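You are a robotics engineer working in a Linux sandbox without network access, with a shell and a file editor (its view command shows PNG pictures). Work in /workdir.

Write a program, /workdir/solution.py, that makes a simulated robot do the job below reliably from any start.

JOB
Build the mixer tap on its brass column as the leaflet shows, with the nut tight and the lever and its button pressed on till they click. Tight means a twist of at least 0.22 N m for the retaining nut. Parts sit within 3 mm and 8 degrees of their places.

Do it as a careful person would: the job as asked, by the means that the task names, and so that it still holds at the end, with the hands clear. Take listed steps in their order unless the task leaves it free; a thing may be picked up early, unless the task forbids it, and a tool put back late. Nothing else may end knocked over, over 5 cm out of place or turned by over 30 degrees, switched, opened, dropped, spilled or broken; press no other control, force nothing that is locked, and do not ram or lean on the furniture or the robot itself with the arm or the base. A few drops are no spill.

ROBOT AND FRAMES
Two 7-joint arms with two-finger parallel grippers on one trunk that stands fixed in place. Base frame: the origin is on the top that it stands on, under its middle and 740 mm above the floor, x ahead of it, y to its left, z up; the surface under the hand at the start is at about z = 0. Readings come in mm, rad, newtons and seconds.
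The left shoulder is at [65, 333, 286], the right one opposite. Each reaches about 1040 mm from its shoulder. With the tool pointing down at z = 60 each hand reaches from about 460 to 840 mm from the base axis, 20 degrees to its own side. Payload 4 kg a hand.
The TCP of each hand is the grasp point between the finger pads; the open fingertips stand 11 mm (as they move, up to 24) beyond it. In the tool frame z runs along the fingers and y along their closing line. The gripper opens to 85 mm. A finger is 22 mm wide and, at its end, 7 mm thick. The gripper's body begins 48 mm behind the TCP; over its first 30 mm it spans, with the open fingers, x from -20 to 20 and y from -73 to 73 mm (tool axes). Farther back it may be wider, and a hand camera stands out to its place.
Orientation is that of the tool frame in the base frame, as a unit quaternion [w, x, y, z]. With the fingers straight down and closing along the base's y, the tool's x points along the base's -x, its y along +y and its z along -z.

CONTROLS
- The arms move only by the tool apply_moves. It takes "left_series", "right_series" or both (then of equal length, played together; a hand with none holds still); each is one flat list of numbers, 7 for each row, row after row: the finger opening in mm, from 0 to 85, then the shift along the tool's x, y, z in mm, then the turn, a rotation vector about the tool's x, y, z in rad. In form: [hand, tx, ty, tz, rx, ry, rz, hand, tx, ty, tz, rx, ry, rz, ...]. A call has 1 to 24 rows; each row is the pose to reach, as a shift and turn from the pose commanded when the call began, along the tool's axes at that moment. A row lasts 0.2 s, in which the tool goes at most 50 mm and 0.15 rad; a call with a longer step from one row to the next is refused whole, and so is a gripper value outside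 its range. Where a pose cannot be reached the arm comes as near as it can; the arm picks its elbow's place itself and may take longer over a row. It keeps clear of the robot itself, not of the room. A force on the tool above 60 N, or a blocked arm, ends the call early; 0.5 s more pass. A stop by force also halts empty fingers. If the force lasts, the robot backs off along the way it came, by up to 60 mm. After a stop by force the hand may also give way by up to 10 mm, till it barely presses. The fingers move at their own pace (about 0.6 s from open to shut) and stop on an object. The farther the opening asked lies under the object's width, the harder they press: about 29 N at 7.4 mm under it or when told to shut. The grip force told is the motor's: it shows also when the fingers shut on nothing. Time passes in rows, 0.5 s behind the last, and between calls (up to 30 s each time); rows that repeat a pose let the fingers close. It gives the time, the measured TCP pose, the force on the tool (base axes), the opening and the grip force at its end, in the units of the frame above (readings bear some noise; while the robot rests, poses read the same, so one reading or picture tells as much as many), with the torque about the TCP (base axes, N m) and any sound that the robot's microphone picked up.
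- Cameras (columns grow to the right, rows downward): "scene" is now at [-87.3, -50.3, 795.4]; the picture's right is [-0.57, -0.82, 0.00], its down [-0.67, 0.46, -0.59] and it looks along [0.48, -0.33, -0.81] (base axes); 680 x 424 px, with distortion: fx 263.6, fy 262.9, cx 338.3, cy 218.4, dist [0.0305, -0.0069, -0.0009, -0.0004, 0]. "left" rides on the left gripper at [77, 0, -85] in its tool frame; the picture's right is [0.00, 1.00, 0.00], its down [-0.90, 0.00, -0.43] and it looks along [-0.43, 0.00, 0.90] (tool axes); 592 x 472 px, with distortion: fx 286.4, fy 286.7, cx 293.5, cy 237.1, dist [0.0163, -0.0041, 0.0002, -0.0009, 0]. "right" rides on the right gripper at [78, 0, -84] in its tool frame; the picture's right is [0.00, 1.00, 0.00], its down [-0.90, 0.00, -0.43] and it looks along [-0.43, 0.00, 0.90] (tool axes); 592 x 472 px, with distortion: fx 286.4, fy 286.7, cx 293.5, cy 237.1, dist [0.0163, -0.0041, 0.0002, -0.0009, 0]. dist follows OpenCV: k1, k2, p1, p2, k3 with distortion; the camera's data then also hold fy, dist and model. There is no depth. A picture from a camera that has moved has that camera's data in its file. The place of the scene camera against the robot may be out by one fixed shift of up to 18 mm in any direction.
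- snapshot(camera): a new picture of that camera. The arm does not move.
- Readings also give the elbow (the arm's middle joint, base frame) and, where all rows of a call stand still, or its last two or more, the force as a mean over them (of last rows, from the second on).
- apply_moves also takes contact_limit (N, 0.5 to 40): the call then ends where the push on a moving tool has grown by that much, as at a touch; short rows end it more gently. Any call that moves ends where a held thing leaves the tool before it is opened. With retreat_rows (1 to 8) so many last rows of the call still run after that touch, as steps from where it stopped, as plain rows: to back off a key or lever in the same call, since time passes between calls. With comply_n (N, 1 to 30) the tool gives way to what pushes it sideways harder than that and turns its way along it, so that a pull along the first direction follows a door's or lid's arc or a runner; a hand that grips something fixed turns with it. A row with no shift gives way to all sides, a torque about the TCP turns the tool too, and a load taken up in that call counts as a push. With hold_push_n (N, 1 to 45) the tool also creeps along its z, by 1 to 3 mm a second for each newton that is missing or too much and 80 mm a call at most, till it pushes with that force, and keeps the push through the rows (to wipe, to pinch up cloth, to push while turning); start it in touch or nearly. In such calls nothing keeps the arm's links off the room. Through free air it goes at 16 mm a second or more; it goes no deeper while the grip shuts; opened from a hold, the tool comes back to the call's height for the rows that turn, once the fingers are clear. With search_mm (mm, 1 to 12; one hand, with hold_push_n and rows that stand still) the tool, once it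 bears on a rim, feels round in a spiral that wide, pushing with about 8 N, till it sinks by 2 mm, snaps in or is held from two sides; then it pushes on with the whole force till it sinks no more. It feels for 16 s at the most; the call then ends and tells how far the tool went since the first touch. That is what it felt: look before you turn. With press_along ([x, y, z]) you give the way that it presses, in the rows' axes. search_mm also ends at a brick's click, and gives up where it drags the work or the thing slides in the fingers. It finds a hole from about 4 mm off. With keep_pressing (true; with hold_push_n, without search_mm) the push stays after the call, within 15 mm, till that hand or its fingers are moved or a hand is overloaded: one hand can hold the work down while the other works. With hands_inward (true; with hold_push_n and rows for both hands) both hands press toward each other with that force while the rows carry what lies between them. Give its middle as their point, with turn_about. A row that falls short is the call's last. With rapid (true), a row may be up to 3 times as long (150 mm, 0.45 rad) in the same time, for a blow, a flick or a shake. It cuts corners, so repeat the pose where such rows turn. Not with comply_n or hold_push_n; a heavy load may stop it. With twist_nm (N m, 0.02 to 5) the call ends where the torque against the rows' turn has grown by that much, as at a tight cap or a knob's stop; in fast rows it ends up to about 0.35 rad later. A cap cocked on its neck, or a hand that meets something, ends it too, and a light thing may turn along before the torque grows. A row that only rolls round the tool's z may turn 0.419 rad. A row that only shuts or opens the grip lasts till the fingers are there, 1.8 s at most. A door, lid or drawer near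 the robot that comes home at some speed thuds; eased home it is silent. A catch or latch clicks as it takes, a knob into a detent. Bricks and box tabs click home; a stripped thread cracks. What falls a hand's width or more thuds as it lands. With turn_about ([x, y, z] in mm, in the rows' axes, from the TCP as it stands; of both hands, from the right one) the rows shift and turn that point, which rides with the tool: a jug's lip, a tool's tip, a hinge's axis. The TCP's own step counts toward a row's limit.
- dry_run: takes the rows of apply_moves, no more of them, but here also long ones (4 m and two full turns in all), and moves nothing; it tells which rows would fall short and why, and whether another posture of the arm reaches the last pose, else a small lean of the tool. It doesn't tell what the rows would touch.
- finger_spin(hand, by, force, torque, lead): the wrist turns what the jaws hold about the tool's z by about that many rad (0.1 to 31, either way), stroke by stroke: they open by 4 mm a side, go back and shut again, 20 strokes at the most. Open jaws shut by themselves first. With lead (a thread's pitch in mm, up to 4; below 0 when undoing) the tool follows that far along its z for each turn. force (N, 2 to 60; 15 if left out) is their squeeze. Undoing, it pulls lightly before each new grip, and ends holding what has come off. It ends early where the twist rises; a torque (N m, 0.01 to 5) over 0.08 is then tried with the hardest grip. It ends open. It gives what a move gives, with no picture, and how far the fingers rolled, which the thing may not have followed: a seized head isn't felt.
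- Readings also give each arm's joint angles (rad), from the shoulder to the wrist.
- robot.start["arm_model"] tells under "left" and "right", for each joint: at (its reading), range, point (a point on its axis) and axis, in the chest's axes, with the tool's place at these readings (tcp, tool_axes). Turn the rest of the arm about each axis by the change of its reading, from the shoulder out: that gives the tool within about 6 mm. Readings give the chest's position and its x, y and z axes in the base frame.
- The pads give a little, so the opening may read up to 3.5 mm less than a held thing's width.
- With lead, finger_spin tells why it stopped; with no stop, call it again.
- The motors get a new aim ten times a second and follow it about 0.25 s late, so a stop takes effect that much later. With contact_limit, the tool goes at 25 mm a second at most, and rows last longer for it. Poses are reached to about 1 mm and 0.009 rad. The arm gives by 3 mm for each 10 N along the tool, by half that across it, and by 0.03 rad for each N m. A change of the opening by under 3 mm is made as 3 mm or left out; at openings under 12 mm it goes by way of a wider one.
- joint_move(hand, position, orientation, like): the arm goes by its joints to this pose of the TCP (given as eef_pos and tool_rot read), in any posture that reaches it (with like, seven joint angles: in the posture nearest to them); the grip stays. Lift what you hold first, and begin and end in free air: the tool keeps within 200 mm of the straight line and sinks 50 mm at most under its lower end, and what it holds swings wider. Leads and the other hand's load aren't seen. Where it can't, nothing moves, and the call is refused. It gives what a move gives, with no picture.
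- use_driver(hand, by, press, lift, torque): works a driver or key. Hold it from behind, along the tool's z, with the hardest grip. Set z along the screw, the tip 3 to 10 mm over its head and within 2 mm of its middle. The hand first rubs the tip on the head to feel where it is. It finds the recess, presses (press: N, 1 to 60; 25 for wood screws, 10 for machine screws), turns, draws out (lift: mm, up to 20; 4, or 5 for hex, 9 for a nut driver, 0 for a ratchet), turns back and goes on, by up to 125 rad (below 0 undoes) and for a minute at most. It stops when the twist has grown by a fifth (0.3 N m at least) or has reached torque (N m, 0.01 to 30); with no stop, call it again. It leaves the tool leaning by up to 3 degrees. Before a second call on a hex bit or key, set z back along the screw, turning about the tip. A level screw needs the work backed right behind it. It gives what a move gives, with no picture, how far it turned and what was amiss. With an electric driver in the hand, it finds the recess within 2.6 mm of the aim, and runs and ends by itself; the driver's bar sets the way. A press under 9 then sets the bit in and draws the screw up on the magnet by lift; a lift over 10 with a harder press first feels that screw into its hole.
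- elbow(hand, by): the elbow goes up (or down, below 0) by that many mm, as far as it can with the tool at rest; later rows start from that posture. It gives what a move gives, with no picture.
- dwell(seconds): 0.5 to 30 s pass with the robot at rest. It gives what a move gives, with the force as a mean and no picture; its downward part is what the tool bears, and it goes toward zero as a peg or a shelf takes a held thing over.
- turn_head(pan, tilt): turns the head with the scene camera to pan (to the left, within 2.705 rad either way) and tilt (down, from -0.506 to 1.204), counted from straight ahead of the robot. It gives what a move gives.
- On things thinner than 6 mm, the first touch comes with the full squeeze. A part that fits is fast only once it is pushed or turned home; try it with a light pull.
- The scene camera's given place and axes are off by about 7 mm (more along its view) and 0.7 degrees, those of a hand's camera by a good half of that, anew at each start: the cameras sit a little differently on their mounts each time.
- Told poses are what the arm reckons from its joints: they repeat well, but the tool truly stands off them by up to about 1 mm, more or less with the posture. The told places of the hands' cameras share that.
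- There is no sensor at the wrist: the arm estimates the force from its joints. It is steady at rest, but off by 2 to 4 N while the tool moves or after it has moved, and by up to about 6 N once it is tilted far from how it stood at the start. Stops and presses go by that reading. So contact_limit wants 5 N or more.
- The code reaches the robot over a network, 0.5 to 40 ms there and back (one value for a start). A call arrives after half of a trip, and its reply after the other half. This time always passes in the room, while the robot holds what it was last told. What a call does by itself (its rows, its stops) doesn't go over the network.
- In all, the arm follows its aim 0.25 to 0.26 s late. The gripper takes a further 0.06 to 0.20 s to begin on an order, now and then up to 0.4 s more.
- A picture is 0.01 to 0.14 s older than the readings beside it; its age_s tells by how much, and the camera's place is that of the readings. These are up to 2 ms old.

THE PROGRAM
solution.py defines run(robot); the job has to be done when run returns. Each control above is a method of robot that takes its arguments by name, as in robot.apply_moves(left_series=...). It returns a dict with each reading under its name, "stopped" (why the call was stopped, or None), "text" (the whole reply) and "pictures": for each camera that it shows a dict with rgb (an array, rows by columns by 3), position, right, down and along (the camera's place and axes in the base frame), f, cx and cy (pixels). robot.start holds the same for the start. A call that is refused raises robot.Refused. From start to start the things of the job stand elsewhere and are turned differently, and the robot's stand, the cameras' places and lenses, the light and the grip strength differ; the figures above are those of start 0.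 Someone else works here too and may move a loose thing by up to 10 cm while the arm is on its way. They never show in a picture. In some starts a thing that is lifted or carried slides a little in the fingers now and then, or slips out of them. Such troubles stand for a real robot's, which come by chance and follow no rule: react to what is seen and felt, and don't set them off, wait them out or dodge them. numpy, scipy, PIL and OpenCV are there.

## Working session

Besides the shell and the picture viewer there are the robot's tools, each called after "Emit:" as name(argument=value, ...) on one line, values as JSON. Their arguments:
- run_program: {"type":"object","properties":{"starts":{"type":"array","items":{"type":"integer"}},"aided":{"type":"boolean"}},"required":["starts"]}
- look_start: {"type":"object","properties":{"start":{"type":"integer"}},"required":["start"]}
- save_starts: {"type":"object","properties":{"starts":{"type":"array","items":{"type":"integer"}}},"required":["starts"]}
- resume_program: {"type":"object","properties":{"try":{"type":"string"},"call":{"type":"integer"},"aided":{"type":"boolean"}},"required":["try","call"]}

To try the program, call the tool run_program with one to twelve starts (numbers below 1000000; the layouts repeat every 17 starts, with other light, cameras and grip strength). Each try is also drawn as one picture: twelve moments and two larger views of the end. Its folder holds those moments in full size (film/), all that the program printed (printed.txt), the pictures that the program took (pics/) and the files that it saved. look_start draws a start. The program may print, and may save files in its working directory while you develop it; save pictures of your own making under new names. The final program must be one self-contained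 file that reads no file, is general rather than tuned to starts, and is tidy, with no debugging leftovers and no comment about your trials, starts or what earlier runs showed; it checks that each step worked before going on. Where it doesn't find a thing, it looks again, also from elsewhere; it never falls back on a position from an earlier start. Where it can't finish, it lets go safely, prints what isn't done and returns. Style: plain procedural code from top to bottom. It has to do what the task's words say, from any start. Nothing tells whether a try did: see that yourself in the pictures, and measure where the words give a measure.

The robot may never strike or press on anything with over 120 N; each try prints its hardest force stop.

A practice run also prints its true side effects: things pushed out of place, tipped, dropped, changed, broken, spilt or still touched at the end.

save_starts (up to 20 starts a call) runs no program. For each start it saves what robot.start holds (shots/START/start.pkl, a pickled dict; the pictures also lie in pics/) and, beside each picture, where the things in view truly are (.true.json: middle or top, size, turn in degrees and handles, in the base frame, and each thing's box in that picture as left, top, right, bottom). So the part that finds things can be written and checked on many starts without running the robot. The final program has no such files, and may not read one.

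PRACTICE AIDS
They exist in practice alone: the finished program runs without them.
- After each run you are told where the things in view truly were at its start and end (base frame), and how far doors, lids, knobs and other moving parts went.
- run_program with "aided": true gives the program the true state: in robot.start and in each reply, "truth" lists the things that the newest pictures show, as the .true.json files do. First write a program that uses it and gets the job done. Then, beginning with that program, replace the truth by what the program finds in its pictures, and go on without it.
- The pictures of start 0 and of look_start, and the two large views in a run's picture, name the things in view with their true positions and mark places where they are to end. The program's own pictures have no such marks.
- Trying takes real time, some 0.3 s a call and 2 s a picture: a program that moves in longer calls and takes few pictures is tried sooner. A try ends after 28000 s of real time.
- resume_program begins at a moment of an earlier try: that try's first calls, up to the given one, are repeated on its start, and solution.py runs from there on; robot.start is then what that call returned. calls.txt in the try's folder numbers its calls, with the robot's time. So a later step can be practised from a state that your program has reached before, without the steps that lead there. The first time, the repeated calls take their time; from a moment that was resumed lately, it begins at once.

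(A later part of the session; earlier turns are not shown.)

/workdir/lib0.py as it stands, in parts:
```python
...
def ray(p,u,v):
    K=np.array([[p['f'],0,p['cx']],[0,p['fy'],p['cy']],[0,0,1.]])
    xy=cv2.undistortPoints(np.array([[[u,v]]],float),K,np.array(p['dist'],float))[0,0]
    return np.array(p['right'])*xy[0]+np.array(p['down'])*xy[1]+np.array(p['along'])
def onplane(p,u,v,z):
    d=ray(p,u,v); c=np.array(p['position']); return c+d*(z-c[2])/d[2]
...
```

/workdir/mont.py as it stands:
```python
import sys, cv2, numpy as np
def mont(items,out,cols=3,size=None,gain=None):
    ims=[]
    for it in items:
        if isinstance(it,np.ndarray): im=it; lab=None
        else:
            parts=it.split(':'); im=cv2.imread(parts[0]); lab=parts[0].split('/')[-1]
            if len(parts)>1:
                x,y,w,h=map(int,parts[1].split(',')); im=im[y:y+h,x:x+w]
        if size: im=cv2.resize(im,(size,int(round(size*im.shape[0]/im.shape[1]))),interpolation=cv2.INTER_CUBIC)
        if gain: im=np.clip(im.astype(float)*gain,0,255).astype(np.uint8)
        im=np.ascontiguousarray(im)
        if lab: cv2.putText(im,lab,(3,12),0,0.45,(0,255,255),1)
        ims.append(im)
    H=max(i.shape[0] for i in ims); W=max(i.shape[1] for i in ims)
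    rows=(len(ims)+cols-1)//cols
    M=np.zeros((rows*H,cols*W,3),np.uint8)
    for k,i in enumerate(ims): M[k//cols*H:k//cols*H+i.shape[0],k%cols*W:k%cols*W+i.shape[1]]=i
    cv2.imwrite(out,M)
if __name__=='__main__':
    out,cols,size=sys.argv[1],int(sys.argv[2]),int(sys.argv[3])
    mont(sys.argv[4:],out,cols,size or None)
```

View /workdir/v/a.png

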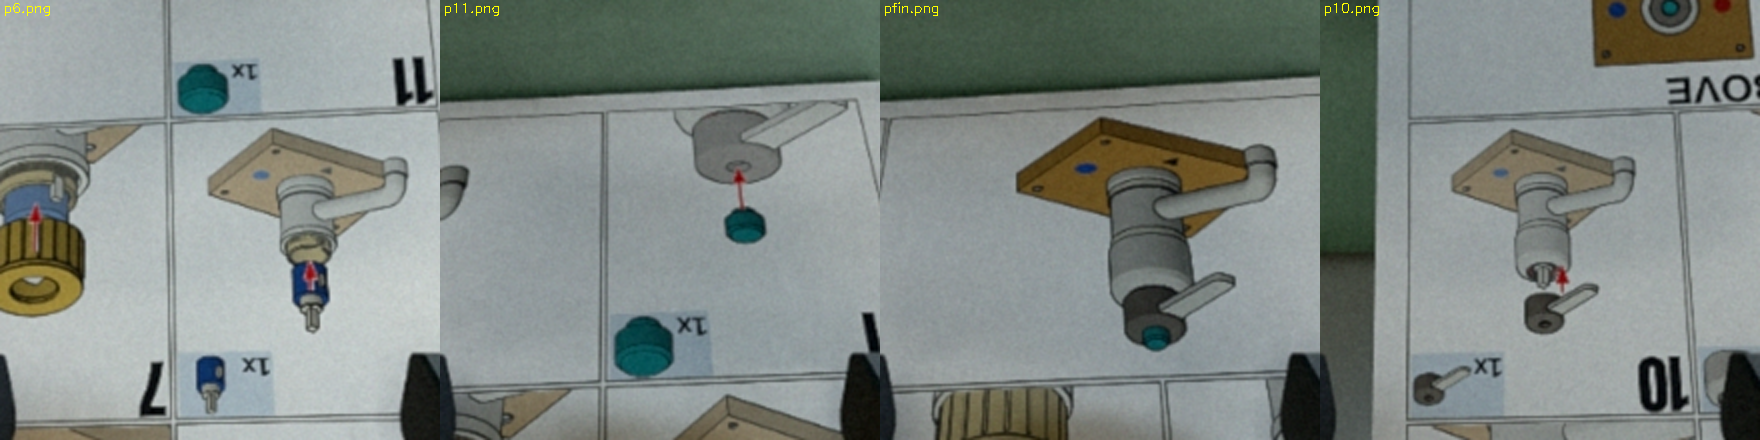

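View /workdir/v/b.png

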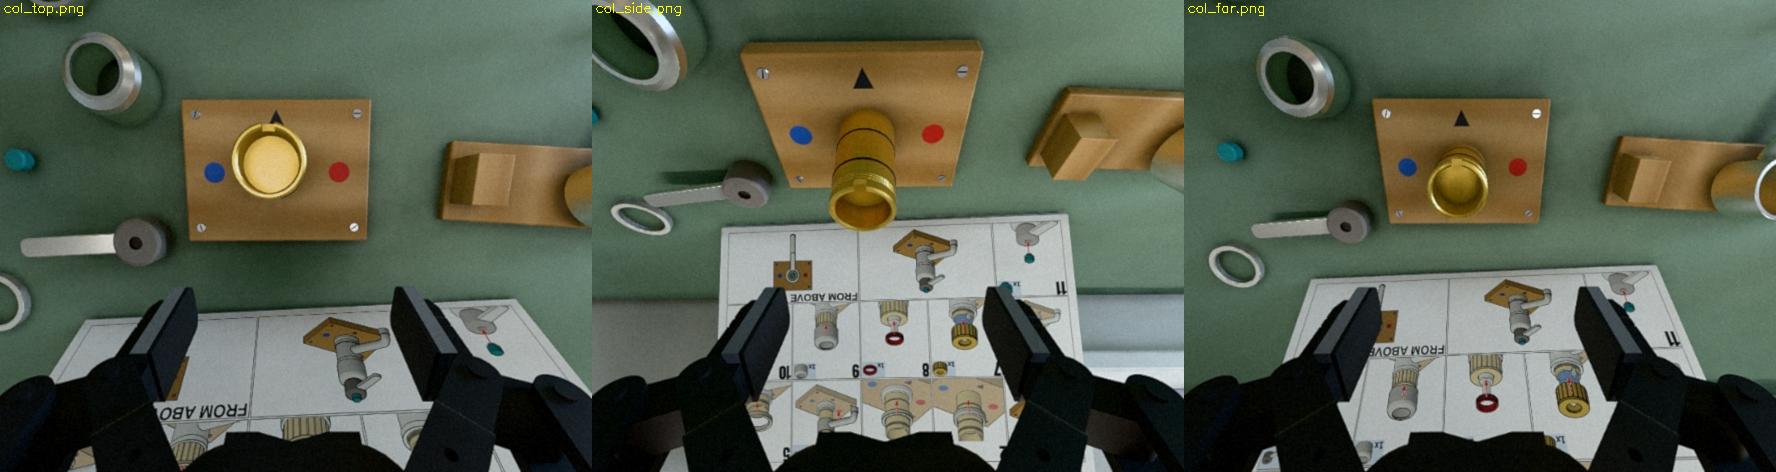

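```bash
cd /workdir; D=runs/004_start4; C=186,80,220,220; python3 mont.py v/a.png 4 440 $D/lever_top.png:80,60,300,300 $D/lever_side.png:100,60,300,300 $D/button.png:246,140,100,100 $D/dome.png:$C $D/nut.png:$C $D/foot.png:$C $D/cart1.png:216,110,160,160 $D/cart2.png:216,110,160,160 $D/glide.png:$C $D/lim.png:226,120,140,140 $D/col_top.png:200,90,140,140 $D/col_side.png:190,90,160,160
```

```text
(no output)
```

View /workdir/v/a.png

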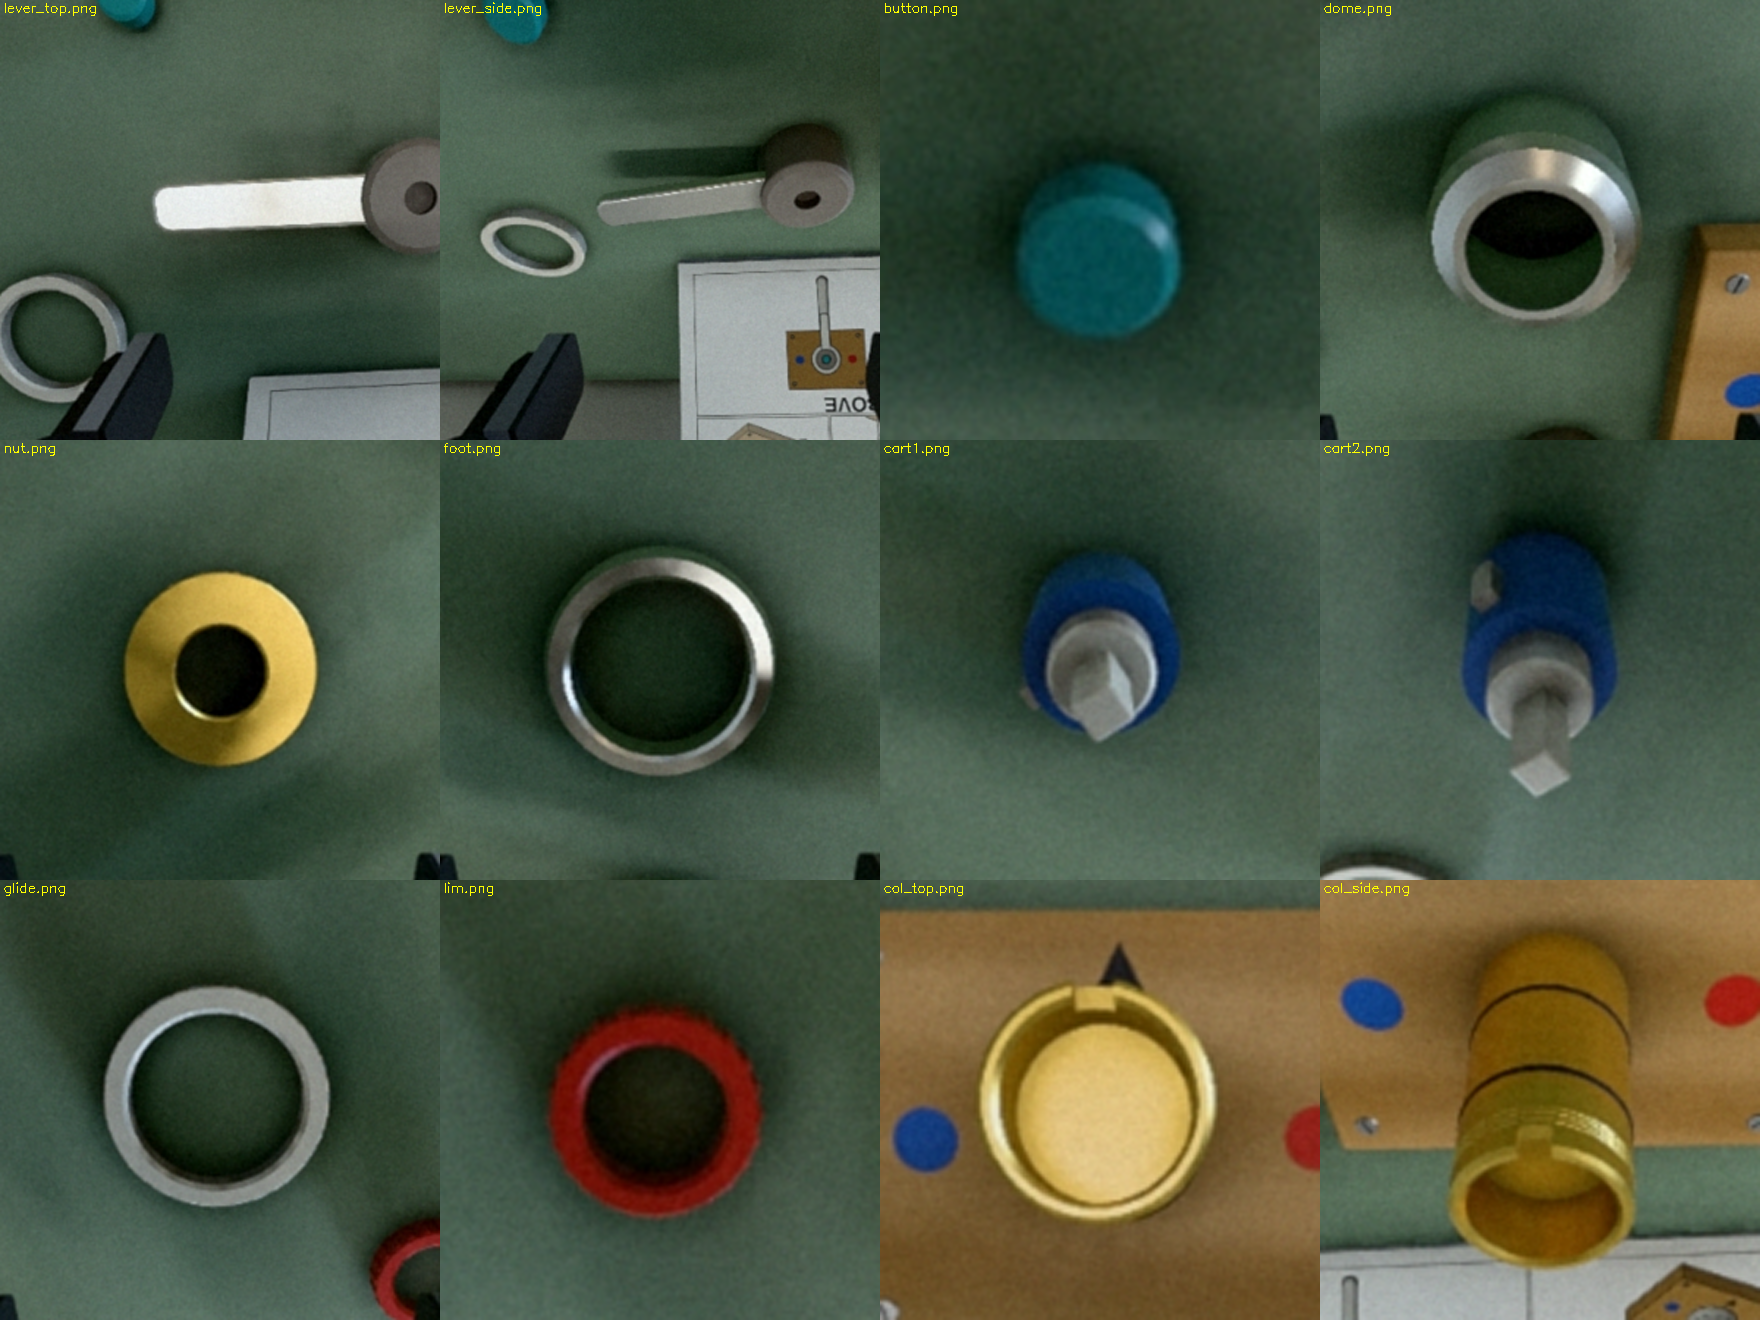

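```bash
cd /workdir; mkdir -p src; cat > src/a_head.py <<'EOF'
"""Builds the mixer tap on its brass column. Lengths are in mm, angles in rad, forces in N."""
import cv2
import numpy as np
from scipy.optimize import least_squares
from scipy.spatial.transform import Rotation

HANDS = ("left", "right")
UP = np.array([0.0, 0.0, 1.0])
WRIST = 309.5                   # from the wrist's middle to the TCP
UPPER_ARM, FOREARM = 420.8, 314.3

state = {}                      # the robot, its last reply and all that has been found out


class Trouble(Exception):
    """A step did not work out."""


# ---------------------------------------------------------------- geometry

def turn(rotvec):
    return Rotation.from_rotvec(np.asarray(rotvec, float)).as_matrix()


def rotvec(matrix):
    return Rotation.from_matrix(matrix).as_rotvec()


def unit(vector):
    return np.asarray(vector, float) / np.linalg.norm(vector)


def wrap(angle):
    return (angle + np.pi) % (2 * np.pi) - np.pi


def heading(angle):
    return np.array([np.cos(angle), np.sin(angle), 0.0])


def bearing(vector):
    return float(np.arctan2(vector[1], vector[0]))


def down(yaw, lean=0.0):
    """Tool axes with the fingers down and the camera toward yaw; lean tips the wrist toward the camera."""
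    return turn(yaw * UP) @ turn([0, lean, 0]) @ np.diag([1.0, -1.0, -1.0])

EOF
cat > src/b_arm.py <<'EOF'

# ---------------------------------------------------------------- the arms

def pose(hand):
    w, x, y, z = state["reply"][hand + "_tool_rot"]
    return np.array(state["reply"][hand + "_eef_pos"], float), Rotation.from_quat([x, y, z, w]).as_matrix()


def joints(hand):
    return np.array(state["reply"][hand + "_joint angles"], float)


def shoulder(hand):
    base = state["model"][hand]["point"][0]
    return np.array([base[0], base[1], 0.0]) + state["chest"]


def forward(hand, angles):
    """Tool position and axes, and the joints' points and axes, for seven joint angles."""
    model = state["model"][hand]
    steps = Rotation.from_rotvec(np.array(model["axis"]) * (angles - model["at"])[:, None]).as_matrix()
    axes, shift, points, directions = np.eye(3), state["chest"], [], []
    for point, axis, step in zip(np.array(model["point"]), np.array(model["axis"]), steps):
        points.append(axes @ point + shift)
        directions.append(axes @ axis)
        axes = axes @ step
        shift = points[-1] - axes @ point
    tool = axes @ np.array(model["tool_axes"]).T
    return axes @ model["tcp"] + shift, tool, np.array(points), np.array(directions)


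def posture(hand, position, axes):
    """Joint angles with the elbow straight above the line from shoulder to wrist, or None if out of reach."""
    reach = position - WRIST * axes[:, 2] - shoulder(hand)
    span = np.linalg.norm(reach)
    if not 252 < span < 715:
        return None
    side = 1 if hand == "right" else -1
    bend = np.arccos((span ** 2 - UPPER_ARM ** 2 - FOREARM ** 2) / (2 * UPPER_ARM * FOREARM))
    raised = np.arccos(reach[2] / span) - np.arcsin(FOREARM * np.sin(bend) / span)
    roll = wrap(bearing(axes[:, 0]) - bearing(reach))
    angles = np.array([side * bearing(reach), raised, 0, bend, 0, np.pi - raised - bend, side * roll])
    free = [0, 1, 3, 4, 5, 6]
    for _ in range(25):
        tcp, tool, points, directions = forward(hand, angles)
        error = np.concatenate([(position - tcp) / 300, rotvec(axes @ tool.T)])
        if np.linalg.norm(error) < 2e-3:
            angles = wrap(angles)
            limits = np.array(state["model"][hand]["range"])
            inside = (angles > limits[:, 0] + 0.03) & (angles < limits[:, 1] - 0.03)
            return angles if inside.all() else None
        slope = np.vstack([np.cross(directions, tcp - points).T / 300, directions.T])[:, free]
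        step = np.linalg.solve(slope.T @ slope + 1e-4 * np.eye(6), slope.T @ error)
        angles[free] += step / max(1.0, np.abs(step).max() / 0.5)
    return None

EOF
cat > t_kin.py <<'EOF'
import pickle,json,time
exec(open('src/a_head.py').read()); exec(open('src/b_arm.py').read())
d=pickle.load(open('shots/4/start.pkl','rb'))
state.update(reply=d,model=d['arm_model'],chest=np.array(d['chest position']))
for h in HANDS:
    p,R,_,_=forward(h,joints(h)); print(p,pose(h)[0],rotvec(R.T@pose(h)[1]))
print(forward('right',np.array([0.752, 1.105, -1.155, 1.595, 1.08, 1.194, 2.189]))[0],[176.0, 162.7, 59.1])
print(forward('right',np.array([1.785, 0.742, 0.323, 2.3, -1.59, -1.199, 0.126]))[0],[372.1, -11.2, 240.7])
t=time.time()
for h in HANDS:
  for yaw in (0,1,-1,2.5):
    print(h,yaw,posture(h,np.array([400,0,100.]),down(yaw)))
print(time.time()-t)
for s in range(17):
    t=json.load(open(f'shots/{s}/pics/000_scene.true.json'))
    out=[]
    for th in t['things']:
        if th['name'].split()[0] in('filter','stained','leaflet') or th['name']=='spout rest': continue
        r=[np.hypot(*(np.array(th['centre'][:2])-shoulder(h)[:2])) for h in HANDS]
        out.append(f"{th['name'].split()[0][:4]}:{r[0]:.0f}/{r[1]:.0f}")
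    print(s,' '.join(out))
EOF
python3 t_kin.py
```

```text
[362.71377616  99.77961218 373.04036801] [362.6 100.1 372.9] [-0.00115231  0.00079433 -0.00098123]
[ 461.05361591 -288.66299325  301.8187692 ] [ 460.5 -288.4  301.6] [ 0.00039012  0.00176513 -0.00184599]
[176.74487415 162.21309563  59.03979377] [176.0, 162.7, 59.1]
[372.29455173 -10.83830806 240.8828328 ] [372.1, -11.2, 240.7]
left 0 [ 7.67965852e-01  6.26793452e-01  0.00000000e+00  1.70734534e+00
  2.55467714e-05  8.07597702e-01 -7.68150834e-01]
left 1 [ 7.68027278e-01  6.26876807e-01  0.00000000e+00  1.70717136e+00
  2.55450635e-05  8.07688286e-01 -1.76821217e+00]
left -1 [7.67847384e-01 6.26790662e-01 0.00000000e+00 1.70735116e+00
 2.55601099e-05 8.07594672e-01 2.31967528e-01]
left 2.5 [7.67918075e-01 6.26981919e-01 0.00000000e+00 1.70695197e+00
 2.55641541e-05 8.07802516e-01 3.01508191e+00]
right 0 [ 7.67245266e-01  6.26259111e-01  0.00000000e+00  1.70812611e+00
 -9.45208780e-05  8.07267043e-01 -7.67189854e-01]
right 1 [ 7.67309765e-01  6.26248613e-01  0.00000000e+00  1.70814802e+00
 -9.43858430e-05  8.07255800e-01  2.32745255e-01]
right -1 [ 7.67199498e-01  6.26220214e-01  0.00000000e+00  1.70820727e+00
 -9.44019003e-05  8.07224622e-01 -1.76714387e+00]
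right 2.5 [ 7.67321173e-01  6.26172445e-01  0.00000000e+00  1.70830695e+00
 -9.40176446e-05  8.07173000e-01  1.73273314e+00]
0.0034492015838623047
0 foot:498/310 glid:735/118 swiv:604/321 glid:795/223 mixe:1200/648 limi:609/491 cove:1101/476 reta:976/385 tap:674/223 cove:927/387
1 foot:168/548 glid:125/696 swiv:213/485 glid:549/376 mixe:557/239 limi:91/698 cove:320/358 reta:383/386 tap:454/280 cove:466/471
2 foot:488/219 glid:320/364 swiv:282/580 mixe:674/204 limi:468/602 cove:735/370 reta:709/282 tap:850/401 cove:832/241
3 foot:465/318 glid:673/97 swiv:682/376 glid:1112/470 mixe:995/398 limi:548/252 cove:818/210 reta:1069/411 tap:1121/542 cove:886/246
4 foot:572/199 glid:308/412 swiv:279/655 glid:779/446 mixe:435/289 limi:226/470 cove:558/299 reta:694/209 tap:652/410 cove:672/320
5 foot:685/158 glid:690/314 swiv:481/481 glid:986/372 mixe:1031/449 limi:539/151 cove:802/237 reta:1156/536 tap:896/294 cove:950/422
6 foot:257/610 glid:167/498 swiv:196/792 glid:590/432 mixe:270/520 cove:367/300 reta:604/307 tap:576/143 cove:465/370
7 foot:223/540 glid:303/421 swiv:187/636 glid:484/267 mixe:283/392 limi:192/755 cove:507/385 reta:737/244 tap:590/430 cove:506/154
8 foot:394/351 glid:619/174 swiv:630/450 glid:1099/470 mixe:1085/505 limi:466/279 cove:1000/430 reta:943/330 tap:776/190 cove:1046/394
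9 foot:610/166 glid:882/263 swiv:631/419 glid:1196/586 mixe:1167/510 limi:840/413 cove:1307/686 reta:1077/427 tap:1135/553 cove:1053/519
10 foot:734/161 glid:523/175 swiv:595/381 glid:821/184 mixe:929/447 limi:451/267 cove:987/398 reta:1068/421 tap:901/256 cove:924/360
11 foot:131/531 glid:163/691 swiv:242/825 glid:328/338 mixe:249/596 cove:765/247 reta:383/405 tap:574/394 cove:581/283
12 foot:209/619 glid:174/755 swiv:347/403 glid:515/196 mixe:703/366 limi:157/536 cove:604/350 reta:843/288 tap:681/257 cove:592/110
13 foot:749/191 glid:373/421 swiv:517/247 glid:843/258 mixe:680/250 limi:626/190 cove:1049/500 tap:858/430 cove:939/333
14 foot:893/247 glid:590/128 swiv:570/313 glid:1362/746 mixe:801/279 limi:872/262 cove:1070/422 reta:1133/509 tap:1175/592 cove:1053/437
15 foot:781/187 glid:511/174 swiv:435/454 glid:936/309 mixe:1047/407 limi:587/230 cove:1001/452 reta:920/351 tap:702/227 cove:1160/538
16 foot:335/376 glid:291/523 swiv:213/718 glid:488/246 mixe:756/151 limi:117/556 cove:597/143 reta:676/304 tap:799/354 cove:552/280
```

Emit:
save_starts(starts=[17,34,18,20])

```text
shots/17: start.pkl, pics/000_scene.true.json, pics/000_right.true.json, pics/000_left.true.json
shots/34: start.pkl, pics/000_scene.true.json, pics/000_right.true.json, pics/000_left.true.json
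shots/18: start.pkl, pics/000_scene.true.json, pics/000_right.true.json, pics/000_left.true.json
shots/20: start.pkl, pics/000_scene.true.json, pics/000_right.true.json, pics/000_left.true.json
```

```bash
cd /workdir; python3 -c "
import json,pickle
for s in (17,34,18,20):
    d=pickle.load(open(f'shots/{s}/start.pkl','rb'))
    t=json.load(open(f'shots/{s}/pics/000_scene.true.json'))
    print(s,d['left_eef_pos'],d['right_eef_pos'],d['head pan, tilt'],[(th['name'][:6],th['centre'],th['yaw'],th['tilt']) for th in t['things']][:5]);print({c:(p['f'],p['cx'],p['cy'],p['dist'].tolist()) for c,p in d['pictures'].items()})
"
```

```text
17 [458.2, -32.7, 389.0] [169.0, -662.3, 321.2] [-0.609, 0.942] [('foot r', [283.0, -115.0, 6.0], 139.0, 0), ('glide ', [156.0, -399.0, 4.0], -130.0, 0), ('swivel', [353.0, -198.0, 25.0], 74.0, 77), ('glide ', [253.0, -441.0, 4.0], -71.0, 0), ('mixer ', [532.0, -773.0, 35.0], 7.0, 0)]
{'scene': (297.4, 338.3, 218.4, [0.0305, -0.0069, -0.0009, -0.0004, 0.0]), 'right': (286.4, 293.5, 237.1, [0.0163, -0.0041, 0.0002, -0.0009, 0.0]), 'left': (286.4, 293.5, 237.1, [0.0163, -0.0041, 0.0002, -0.0009, 0.0])}
34 [457.7, -44.9, 366.3] [208.2, -781.1, 295.4] [-0.686, 0.86] [('foot r', [283.0, -115.0, 6.0], 139.0, 0), ('glide ', [156.0, -399.0, 4.0], -130.0, 0), ('swivel', [353.0, -198.0, 25.0], 74.0, 77), ('glide ', [253.0, -441.0, 4.0], -71.0, 0), ('mixer ', [533.0, -773.0, 35.0], 7.0, 0)]
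{'scene': (324.1, 338.3, 218.4, [0.0305, -0.0069, -0.0009, -0.0004, 0.0]), 'right': (286.4, 293.5, 237.1, [0.0163, -0.0041, 0.0002, -0.0009, 0.0]), 'left': (286.4, 293.5, 237.1, [0.0163, -0.0041, 0.0002, -0.0009, 0.0])}
18 [383.3, 253.7, 370.4] [371.2, -60.7, 303.8] [0.07, 1.201] [('foot r', [173.0, 206.0, 6.0], -77.0, 0), ('glide ', [183.0, 355.0, 4.0], 84.0, 0), ('swivel', [163.0, 144.0, 28.0], 63.0, 13), ('glide ', [374.0, -121.0, 4.0], -27.0, 0), ('mixer ', [255.0, -192.0, 35.0], 142.0, 0)]
{'scene': (349.0, 338.3, 218.4, [0.0305, -0.0069, -0.0009, -0.0004, 0.0]), 'right': (286.4, 293.5, 237.1, [0.0163, -0.0041, 0.0002, -0.0009, 0.0]), 'left': (286.4, 293.5, 237.1, [0.0163, -0.0041, 0.0002, -0.0009, 0.0])}
20 [538.9, -68.9, 288.7] [385.2, -575.9, 331.0] [-0.478, 1.133] [('foot r', [265.0, -87.0, 6.0], 16.0, 0), ('glide ', [157.0, -336.0, 4.0], -108.0, 0), ('swivel', [426.0, -245.0, 32.0], -160.0, 9), ('glide ', [226.0, -769.0, 4.0], -4.0, 0), ('mixer ', [321.0, -630.0, 35.0], -37.0, 0)]
{'scene': (278.9, 338.3, 218.4, [0.0305, -0.0069, -0.0009, -0.0004, 0.0]), 'right': (286.4, 293.5, 237.1, [0.0163, -0.0041, 0.0002, -0.0009, 0.0]), 'left': (286.4, 293.5, 237.1, [0.0163, -0.0041, 0.0002, -0.0009, 0.0])}
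```

```bash
cd /workdir; cat > src/c_move.py <<'EOF'

def call(name, **arguments):
    """Uses one control of the robot and keeps its reply."""
    reply = getattr(state["robot"], name)(**arguments)
    if "t" in reply:
        state["reply"] = reply
    return reply


def series(hand, start, poses, opening):
    position, axes = start
    rows = [[opening, *(axes.T @ (p - position)), *rotvec(axes.T @ a)] for p, a in poses]
    return {hand + "_series": [float(number) for row in rows for number in row]}


def follow(hand, poses, opening=None, **options):
    """Plays a list of tool poses, in as many calls as it takes. Returns why it was stopped, or None."""
    if opening is not None:
        state["opening"][hand] = opening
    start = pose(hand)
    for first in range(0, len(poses), 20):
        chunk = poses[first:first + 20]
        reply = call("apply_moves", **series(hand, start, chunk, state["opening"][hand]), **options)
        if reply["stopped"]:
            return reply["stopped"]
        start = chunk[-1]
    return None


def line(start, end, step=35.0):
    twist = rotvec(start[1].T @ end[1])
    count = int(np.ceil(max(np.linalg.norm(end[0] - start[0]) / step, np.linalg.norm(twist) / 0.13, 1)))
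    return [(start[0] + (end[0] - start[0]) * part, start[1] @ turn(twist * part))
            for part in np.arange(1, count + 1) / count]


def move(hand, position, axes=None, opening=None, step=35.0, **options):
    """Moves the tool along a straight line."""
    start = pose(hand)
    end = (np.asarray(position, float), start[1] if axes is None else axes)
    return follow(hand, line(start, end, step), opening, **options)


def reposture(hand, position, axes):
    x, y, z, w = Rotation.from_matrix(axes).as_quat()
    call("joint_move", hand=hand, position=[float(v) for v in position], orientation=[w, x, y, z],
         like=[float(v) for v in posture(hand, position, axes)])

EOF
cat > src/t1.py <<'EOF'
def run(robot):
    state.update(robot=robot,reply=robot.start,model=robot.start['arm_model'],chest=np.array(robot.start['chest position']),opening={'left':85.,'right':85.})
    np.set_printoptions(precision=3,suppress=True)
    def show(h,t=None,R=None):
        p,A=pose(h); print(state['reply']['t'],p,(p-t) if t is not None else '',rotvec(R.T@A) if R is not None else '',joints(h),state['reply'][h+'_contact_force'],state['reply'][h+'_width'])
    for h,p in (('left',[300,450,330]),('right',[380,-330,330])):
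        p=np.array(p,float); R=down(bearing(p-shoulder(h)))
        reposture(h,p,R); show(h,p,R); print(posture(h,p,R))
    h='right'
    for p,yaw in (([400,0,250],0.7),([400,-20,200],-1.5),([300,-330,200],0),([400,-500,200],0),([400,-100,200],2.5),([400,-420,150],0)):
        p=np.array(p,float); R=down(yaw)
        print(move(h,p,R)); show(h,p,R); print('   ',posture(h,p,R))
        for k in range(2): call('dwell',seconds=0.5); show(h,p,R)
        move(h,p,R); show(h,p,R)
        call('dwell',seconds=0.5); show(h,p,R)
    for op in (85,65,45,25,0):
        move(h,[400,-420,36],R,opening=op); call('dwell',seconds=1)
        show(h)
        print(move(h,[400,-420,5],R,step=1.5,contact_limit=6)); show(h)
        call('dwell',seconds=0.5); show(h)
    print(state['reply']['text'])
    move(h,[400,-420,150],R,opening=70)
    for tgt,lean in (([157,-330,25],0.55),([157,-330,25],0.2),([130,-330,25],0.65),([900,-330,25],0.)):
        r=robot.dry_run(**series(h,pose(h),[(np.array(tgt)+[30,0,60],down(0,lean)),(np.array(tgt,float),down(0,lean))],70))
        print({k:v for k,v in r.items() if k!='truth'})
EOF
cat src/a_head.py src/b_arm.py src/c_move.py src/t1.py > solution.py
```

```text
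(no output)
```

Emit:
run_program(starts=[4])

```text
start 4: the program ran to its end; ended at 97 s after 57 calls; force stops 0; side effects: none; picture: runs/006_start4/film.png
truly, at the start (base frame, mm): foot ring middle [225.0, -218.0, 6.0], turned 0.0 degrees; glide ring middle [203.0, 57.0, 4.0], turned 95.0 degrees; swivel spout middle [331.0, 266.0, 36.0], turned -109.0 degrees; glide ring middle [506.0, -309.0, 4.0], turned -163.0 degrees; mixer cartridge middle [205.0, -80.0, 35.0], turned 62.0 degrees; limiter ring middle [163.0, 129.0, 5.0], turned -20.0 degrees; cover dome middle [312.0, -168.0, 22.0], turned 91.0 degrees; retaining nut middle [269.0, -332.0, 15.0], turned 142.0 degrees; tap lever middle [447.0, -195.0, 17.0], turned 2.0 degrees; cover button middle [373.0, -264.0, 8.0], turned -27.0 degrees; leaflet middle [611.0, -11.0, 133.0], turned -87.0 degrees; spout rest middle [400.0, 225.0, 23.0], turned -4.0 degrees
truly, at the end (base frame, mm): foot ring middle [225.0, -218.0, 6.0], turned 0.0 degrees; glide ring middle [203.0, 57.0, 4.0], turned 95.0 degrees; swivel spout middle [331.0, 266.0, 36.0], turned -109.0 degrees; glide ring middle [506.0, -309.0, 4.0], turned -163.0 degrees; mixer cartridge middle [205.0, -80.0, 35.0], turned 62.0 degrees; limiter ring middle [163.0, 129.0, 5.0], turned -20.0 degrees; cover dome middle [312.0, -168.0, 22.0], turned 91.0 degrees; retaining nut middle [269.0, -332.0, 15.0], turned 142.0 degrees; tap lever middle [447.0, -195.0, 17.0], turned 2.0 degrees; cover button middle [373.0, -264.0, 8.0], turned -27.0 degrees; filter cartridge middle [285.0, 535.0, 48.0], turned 25.0 degrees; filter cartridge middle [355.0, 605.0, 48.0], turned 50.0 degrees; filter cartridge middle [255.0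, 625.0, 48.0], turned 0.0 degrees; spout rest middle [400.0, 225.0, 23.0], turned -4.0 degrees; filter housing middle [395.0, 797.0, 93.0], turned -90.0 degrees; stained cartridge middle [395.0, 797.0, 82.0], turned -10.0 degrees
89.2 [ 400.3 -420.6   23.9]   [-0.197  0.618  0.091  2.173 -0.152  0.358  0.412] [-0.9, 0.1, 1.7] 25.3
92.0 [ 399.2 -419.5   36. ]   [-0.194  0.581  0.094  2.18  -0.148  0.379  0.408] [-1.5, 1.6, -0.1] 0.0
stopped in row 11 (right hand): the force on the tool changed by as much as was asked; the commanded pose now lies on the row's line, as far along as the tool got
94.6 [ 399.9 -419.9   24.1]   [-0.201  0.614  0.086  2.183 -0.152  0.342  0.414] [0.4, -1.2, 2.1] 0.0
95.7 [ 399.8 -419.8   24.1]   [-0.202  0.614  0.084  2.183 -0.152  0.342  0.414] [0.4, -1.1, 1.7] 0.0
t: 95.7
left_eef_pos: [300.1, 450.4, 329.7]
left_tool_rot: [0.0, 0.974, 0.228, -0.001]
left_contact_force: [-0.6, -0.3, -0.7]
left_mean force: [-0.64, -0.34, -0.75]
left_torque: [0.01, -0.15, -0.04]
left_width: 85.1
left_grip_force: 0.1
left_joint angles: [-0.438, -0.093, 0.03, 1.873, 0.003, 1.361, 0.007]
left_elbow: [22.9, 318.0, 705.0]
right_eef_pos: [399.8, -419.8, 24.1]
right_tool_rot: [0.0, 1.0, 0.0, 0.004]
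right_contact_force: [0.4, -1.1, 1.7]
right_mean force: [0.53, -1.17, 1.88]
right_torque: [0.13, 0.18, 0.06]
right_width: 0.0
right_grip_force: 29.9
right_joint angles: [-0.202, 0.614, 0.084, 2.183, -0.152, 0.342, 0.414]
right_elbow: [297.0, -383.9, 629.0]
chest position: [0.0, 0.2, 286.0]
chest axes: [[1.0, 0.0, 0.0], [0.0, 1.0, 0.0], [0.0, 0.0, 1.0]]
head pan, tilt: [-0.002, 1.082]
{'stopped': None, 'text': 'every row is in reach', 'every row is in reach': '', 'pictures': {}}
{'stopped': None, 'text': 'right hand would fall short: row 1, 2 (row 1: joint 4 at its end (1 is at the shoulder); short by 33.0 mm and 0.035 rad; no clear posture reaches the last pose from here; it does with the tool turned by [0.0, 0.262, 0.0] rad about the base axes)', 'right hand would fall short': 'row 1, 2 (row 1: joint 4 at its end (1 is at the shoulder); short by 33.0 mm and 0.035 rad; no clear posture reaches the last pose from here; it does with the tool turned by [0.0, 0.262, 0.0] rad about the base axes)', 'pictures': {}}
{'stopped': None, 'text': 'every row is in reach', 'every row is in reach': '', 'pictures': {}}
{'stopped': None, 'text': 'right hand would fall short: row 1, 2 (row 1: joint 4 at its end (1 is at the shoulder); short by 149.0 mm and 0.0 rad; no clear posture reaches the last pose from here)', 'right hand would fall short': 'row 1, 2 (row 1: joint 4 at its end (1 is at the shoulder); short by 149.0 mm and 0.0 rad; no clear posture reaches the last pose from here)', 'pictures': {}}
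```

```bash
cd /workdir; head -48 runs/005*/printed.txt | cut -c1-220
```

```text
head: cannot open 'runs/005*/printed.txt' for reading: No such file or directory
```

```bash
cd /workdir; head -66 runs/006*/printed.txt | grep -v '^None' | cut -c1-200
```

```text
7.7 [300.  450.5 329.7] [ 0.   0.5 -0.3] [ 0.    -0.002  0.003] [-0.438 -0.093  0.03   1.873  0.002  1.361  0.007] [-0.8, -0.4, -0.9] 85.1
[-0.468 -0.093  0.     1.874  0.     1.361  0.005]
15.5 [ 380.4 -330.   330.6] [0.4 0.  0.6] [-0.004 -0.004  0.001] [-0.176  0.04  -0.182  1.745  0.01   1.361 -0.01 ] [-0.1, 0.9, 2.7] 85.1
[-0.005  0.031  0.     1.755 -0.     1.356  0.004]
18.1 [399.8   0.8 250. ] [-0.2  0.8  0. ] [-0.003  0.001 -0.   ] [ 0.457  0.487 -0.489  1.47   0.236  1.243 -0.274] [-1.2, 0.9, 0.5] 85.1
    [ 0.767  0.438  0.     1.482 -0.     1.222 -0.067]
19.1 [399.3   0.6 250.5] [-0.7  0.6  0.5] [-0.     0.006 -0.   ] [ 0.456  0.482 -0.489  1.473  0.234  1.237 -0.274] [-2.0, 0.6, 1.8] 85.1
20.1 [399.4   0.7 250.4] [-0.6  0.7  0.4] [-0.     0.006 -0.   ] [ 0.456  0.483 -0.489  1.473  0.234  1.237 -0.274] [-1.9, 0.6, 1.8] 85.1
20.8 [400.2  -0.5 250.8] [ 0.2 -0.5  0.8] [-0.     0.006 -0.   ] [ 0.454  0.483 -0.489  1.473  0.234  1.237 -0.271] [-1.9, 1.1, 0.3] 85.1
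21.9 [400.1  -0.5 250.8] [ 0.1 -0.5  0.8] [-0.     0.006 -0.   ] [ 0.454  0.483 -0.489  1.473  0.234  1.237 -0.271] [-2.0, 1.1, 0.4] 85.1
25.8 [399.5 -20.2 199.7] [-0.5 -0.2 -0.3] [-0.006  0.005 -0.001] [ 0.757  0.461  0.03   1.618 -0.016  1.07  -2.222] [-0.5, 0.2, 1.1] 85.1
    [ 0.736  0.458  0.     1.625 -0.     1.059 -2.236]
26.8 [399.7 -20.2 199.3] [-0.3 -0.2 -0.7] [-0.006  0.005 -0.001] [ 0.756  0.463  0.028  1.618 -0.016  1.07  -2.22 ] [-1.0, 0.1, 0.7] 85.1
27.9 [399.7 -20.2 199.4] [-0.3 -0.2 -0.6] [-0.006  0.005 -0.001] [ 0.756  0.463  0.028  1.618 -0.016  1.07  -2.22 ] [-0.9, 0.0, 0.8] 85.1
28.6 [399.5 -20.1 200.7] [-0.5 -0.1  0.7] [ 0.002 -0.004 -0.003] [ 0.756  0.452  0.028  1.63  -0.016  1.056 -2.22 ] [-1.5, -0.7, -0.7] 85.1
29.6 [399.5 -20.1 200.4] [-0.5 -0.1  0.4] [ 0.002 -0.004 -0.003] [ 0.756  0.454  0.028  1.63  -0.016  1.056 -2.22 ] [-1.5, -0.9, -0.8] 85.1
32.6 [ 299.1 -329.6  200.9] [-0.9  0.4  0.9] [0.004 0.002 0.002] [ 0.07  -0.019  0.075  2.264 -0.002  0.894  0.005] [-0.6, 0.8, 0.1] 85.1
    [-0.006 -0.011  0.     2.26   0.     0.893  0.006]
33.7 [ 299.4 -329.1  200.7] [-0.6  0.9  0.7] [0.    0.002 0.004] [ 0.072 -0.017  0.073  2.262  0.002  0.895 -0.005] [-0.2, 0.9, 0.0] 85.1
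34.7 [ 299.4 -329.1  200.8] [-0.6  0.9  0.8] [0.    0.002 0.004] [ 0.072 -0.017  0.073  2.262  0.002  0.895 -0.005] [-0.2, 1.0, -0.1] 85.1
35.4 [ 299.4 -330.1  199.7] [-0.6 -0.1 -0.3] [0.    0.    0.004] [ 0.07  -0.016  0.075  2.265  0.002  0.89   0.   ] [-0.4, 0.7, 0.4] 85.1
36.4 [ 299.4 -330.   199.8] [-0.6  0.  -0.2] [0.    0.002 0.004] [ 0.07  -0.016  0.075  2.265  0.002  0.89  -0.002] [-0.3, 0.6, 0.4] 85.1
38.9 [ 401.3 -499.7  200.2] [1.3 0.3 0.2] [-0.002 -0.008 -0.004] [-0.29   0.298  0.22   1.881 -0.072  0.976  0.543] [-0.2, 2.6, 0.7] 85.1
    [-0.468  0.294  0.     1.883 -0.     0.964  0.468]
39.9 [ 401.3 -499.7  200.3] [1.3 0.3 0.3] [-0.002 -0.008 -0.004] [-0.29   0.298  0.22   1.881 -0.072  0.976  0.543] [-0.2, 2.6, 0.6] 85.1
41.0 [ 401.3 -499.7  200.2] [1.3 0.3 0.2] [-0.002 -0.008 -0.004] [-0.29   0.298  0.22   1.881 -0.072  0.976  0.543] [-0.2, 2.7, 0.6] 85.1
41.7 [ 400.2 -499.6  200.3] [0.2 0.4 0.3] [-0.002  0.002 -0.004] [-0.293  0.291  0.218  1.892 -0.075  0.965  0.55 ] [-1.1, 3.0, 0.7] 85.1
42.7 [ 400.2 -499.5  200.3] [0.2 0.5 0.3] [-0.002  0.002 -0.004] [-0.293  0.29   0.218  1.892 -0.075  0.965  0.55 ] [-1.0, 2.8, 0.7] 85.1
47.2 [401.1 -99.3 200.6] [1.1 0.7 0.6] [-0.003  0.003  0.003] [ 0.229  0.407 -0.496  1.772  0.22   1.018  1.691] [-0.2, 1.1, 0.4] 85.1
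    [ 0.591  0.356  0.     1.79  -0.     0.996  1.909]
48.3 [ 401.2 -100.   200.1] [1.2 0.  0.1] [0.    0.    0.004] [ 0.23   0.407 -0.496  1.772  0.222  1.018  1.689] [0.0, 0.7, 0.6] 85.1
49.3 [ 401.2 -100.   200.1] [1.2 0.  0.1] [0.    0.    0.004] [ 0.23   0.407 -0.496  1.772  0.222  1.018  1.689] [-0.1, 0.8, 0.7] 85.1
50.8 [ 400.4 -100.8  200.1] [ 0.4 -0.8  0.1] [0.001 0.002 0.004] [ 0.227  0.403 -0.496  1.777  0.22   1.016  1.689] [-1.0, -0.3, 0.4] 85.1
51.8 [ 400.4 -100.8  200.2] [ 0.4 -0.8  0.2] [0.    0.    0.004] [ 0.227  0.403 -0.496  1.777  0.22   1.016  1.689] [-0.7, -0.2, 0.5] 85.1
56.5 [ 401.1 -420.   149.3] [ 1.1  0.  -0.7] [ 0.002 -0.002 -0.006] [-0.129  0.325  0.171  2.051 -0.08   0.775  0.353] [0.2, 1.8, 1.5] 85.1
    [-0.263  0.321  0.     2.05  -0.     0.77   0.263]
57.5 [ 401.1 -419.7  149.5] [ 1.1  0.3 -0.5] [ 0.002  0.    -0.008] [-0.127  0.323  0.169  2.053 -0.079  0.773  0.353] [0.4, 1.8, 1.5] 85.1
58.5 [ 401.1 -419.7  149.4] [ 1.1  0.3 -0.6] [ 0.002 -0.002 -0.008] [-0.127  0.323  0.169  2.053 -0.079  0.773  0.353] [0.2, 1.8, 1.4] 85.1
59.3 [ 399.6 -419.8  150. ] [-0.4  0.2  0. ] [0.002 0.    0.002] [-0.127  0.319  0.173  2.054 -0.079  0.775  0.346] [0.5, 1.4, 1.7] 85.1
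60.3 [ 399.7 -419.9  150. ] [-0.3  0.1  0. ] [ 0.002 -0.002  0.002] [-0.127  0.319  0.173  2.054 -0.079  0.775  0.346] [0.3, 1.2, 1.4] 85.1
63.1 [ 400.6 -420.1   35.6]   [-0.19   0.585  0.101  2.171 -0.155  0.389  0.417] [-0.8, 1.0, 3.3] 85.1
stopped in row 20 (right hand): the force on the tool changed by as much as was asked; the commanded pose now lies on the row's line, as far along as the tool got
67.9 [ 400.7 -420.5   10.8]   [-0.204  0.653  0.082  2.18  -0.164  0.311  0.424] [-0.4, -0.5, 3.8] 85.1
68.9 [ 400.6 -420.4   10.8]   [-0.202  0.653  0.082  2.182 -0.164  0.311  0.424] [-0.4, -0.5, 3.4] 85.1
71.7 [ 399.6 -420.    36.1]   [-0.185  0.585  0.105  2.171 -0.15   0.394  0.408] [0.9, -0.3, 0.8] 65.1
stopped in row 15 (right hand): the force on the tool changed by as much as was asked; the commanded pose now lies on the row's line, as far along as the tool got
75.2 [ 400.  -420.4   17.6]   [-0.199  0.635  0.087  2.176 -0.157  0.337  0.417] [-1.0, 0.8, 1.7] 65.1
76.2 [ 400.  -420.4   17.6]   [-0.199  0.635  0.089  2.176 -0.157  0.337  0.417] [-0.8, 0.9, 1.6] 65.1
79.0 [ 400.1 -419.1   35.8]   [-0.183  0.585  0.103  2.169 -0.148  0.394  0.405] [-0.7, 0.6, 1.1] 45.3
stopped in row 11 (right hand): the force on the tool changed by as much as was asked; the commanded pose now lies on the row's line, as far along as the tool got
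81.8 [ 399.9 -419.9   21.7]   [-0.197  0.623  0.089  2.175 -0.15   0.349  0.419] [-0.2, -0.7, 3.6] 45.3
82.8 [ 400.  -419.9   21.8]   [-0.197  0.623  0.089  2.175 -0.15   0.349  0.419] [-0.2, -0.5, 3.3] 45.3
85.6 [ 399.5 -419.9   35.7]   [-0.188  0.585  0.101  2.171 -0.147  0.393  0.407] [-0.3, 1.1, -0.1] 25.3
stopped in row 10 (right hand): the force on the tool changed by as much as was asked; the commanded pose now lies on the row's line, as far along as the tool got
88.2 [ 400.2 -420.6   23.9]   [-0.197  0.618  0.091  2.173 -0.152  0.358  0.412] [-0.7, -0.2, 2.0] 25.3
89.2 [ 400.3 -420.6   23.9]   [-0.197  0.618  0.091  2.173 -0.152  0.358  0.412] [-0.9, 0.1, 1.7] 25.3
92.0 [ 399.2 -419.5   36. ]   [-0.194  0.581  0.094  2.18  -0.148  0.379  0.408] [-1.5, 1.6, -0.1] 0.0
stopped in row 11 (right hand): the force on the tool changed by as much as was asked; the commanded pose now lies on the row's line, as far along as the tool got
94.6 [ 399.9 -419.9   24.1]   [-0.201  0.614  0.086  2.183 -0.152  0.342  0.414] [0.4, -1.2, 2.1] 0.0
95.7 [ 399.8 -419.8   24.1]   [-0.202  0.614  0.084  2.183 -0.152  0.342  0.414] [0.4, -1.1, 1.7] 0.0
```

```bash
cd /workdir; cat > t_geo.py <<'EOF'
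exec(open('lib0.py').read())
import pickle,glob
def loadpic(f):
    p=json.load(open(f[:-4]+'.json')); p['rgb']=cv2.imread(f)[:,:,::-1]; return p
fs=sorted(glob.glob('runs/004_start4/pics/*right.png'))
P=[loadpic(f) for f in fs[5:8]]
pts={'blue':[(214.5,172.5),(209,135),(223.5,167.5)],'red':[(339,172.5),(341,133.5),(333.5,167)],'s1':[(195.5,114),(171,73.5),(202,113.5)],'s2':[(357,114),(370.5,71.5),(352.5,114)],'s3':[(201.5,228),(208,178.5),(215.5,213)],'s4':[(354,227.5),(349.5,178),(344.5,213)],'tip':[(276,110),(270.5,67),(277.5,110)],'top':[(269,159.5),(271,204.5),(274,187)],'c1':[(182,99.5),(149,53),(189,99.5)],'c3':[(191,240.5),(199,188),(206,223.5)],'c2':[(371,99.5),(391,50),(367,99.5)]}
for k,uv in pts.items():
    A=np.zeros((3,3)); b=np.zeros(3)
    for p,(u,v) in zip(P,uv):
        d=ray(p,u,v); d/=np.linalg.norm(d); M=np.eye(3)-np.outer(d,d); A+=M; b+=M@np.array(p['position'])
    print(k,np.linalg.solve(A,b).round(1))
for s,pl,corner,c2 in ((0,(342,213),(555,222),None),(1,(350,190),(547,152),(547,420)),(6,(420,178),(657,193),None),(7,(329,190),(520,109),(596,387)),(9,(377,216),(423,125),(589,224)),(14,(372,157),(437,42),(622,161)),(11,(363,195),(545,152),(563,413)),(12,(360,168),(572,72),(662,383))):
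    p=pickle.load(open(f'shots/{s}/start.pkl','rb'))['pictures']['scene']
    print(s,onplane(p,*pl,20).round(),onplane(p,*corner,0).round(),c2 and onplane(p,*c2,0).round())
EOF
python3 t_geo.py
```

```text
blue [386.7 -85.6  21.1]
red [386.   19.9  20.1]
s1 [339.8 -99.6  21. ]
s2 [339.1  33.5  20.2]
s3 [433.7 -98.6  20.1]
s4 [432.8  34.2  20.8]
tip [336.2 -33.2  20. ]
top [384.4 -32.9  97.8]
c1 [ 328.5 -110.1   19.2]
c3 [ 444.7 -109.    21.4]
c2 [327.3  45.   17.8]
0 [ 388. -395.   20.] [  -74. -1016.     0.] None
1 [347. 118.  20.] [ 714. -504.    0.] [-106. -496.    0.]
6 [388.  73.  20.] [ 754. -535.    0.] None
7 [404.  48.  20.] [ 765. -582.    0.] [ -68. -554.    0.]
9 [ 396. -554.   20.] [  766. -1173.     0.] [  -59. -1181.     0.]
14 [ 378. -531.   20.] [  693. -1133.     0.] [  -79. -1135.     0.]
11 [387.  69.  20.] [ 775. -547.    0.] [ -69. -537.    0.]
12 [384. -25.  20.] [ 744. -619.    0.] [ -63. -623.    0.]
```

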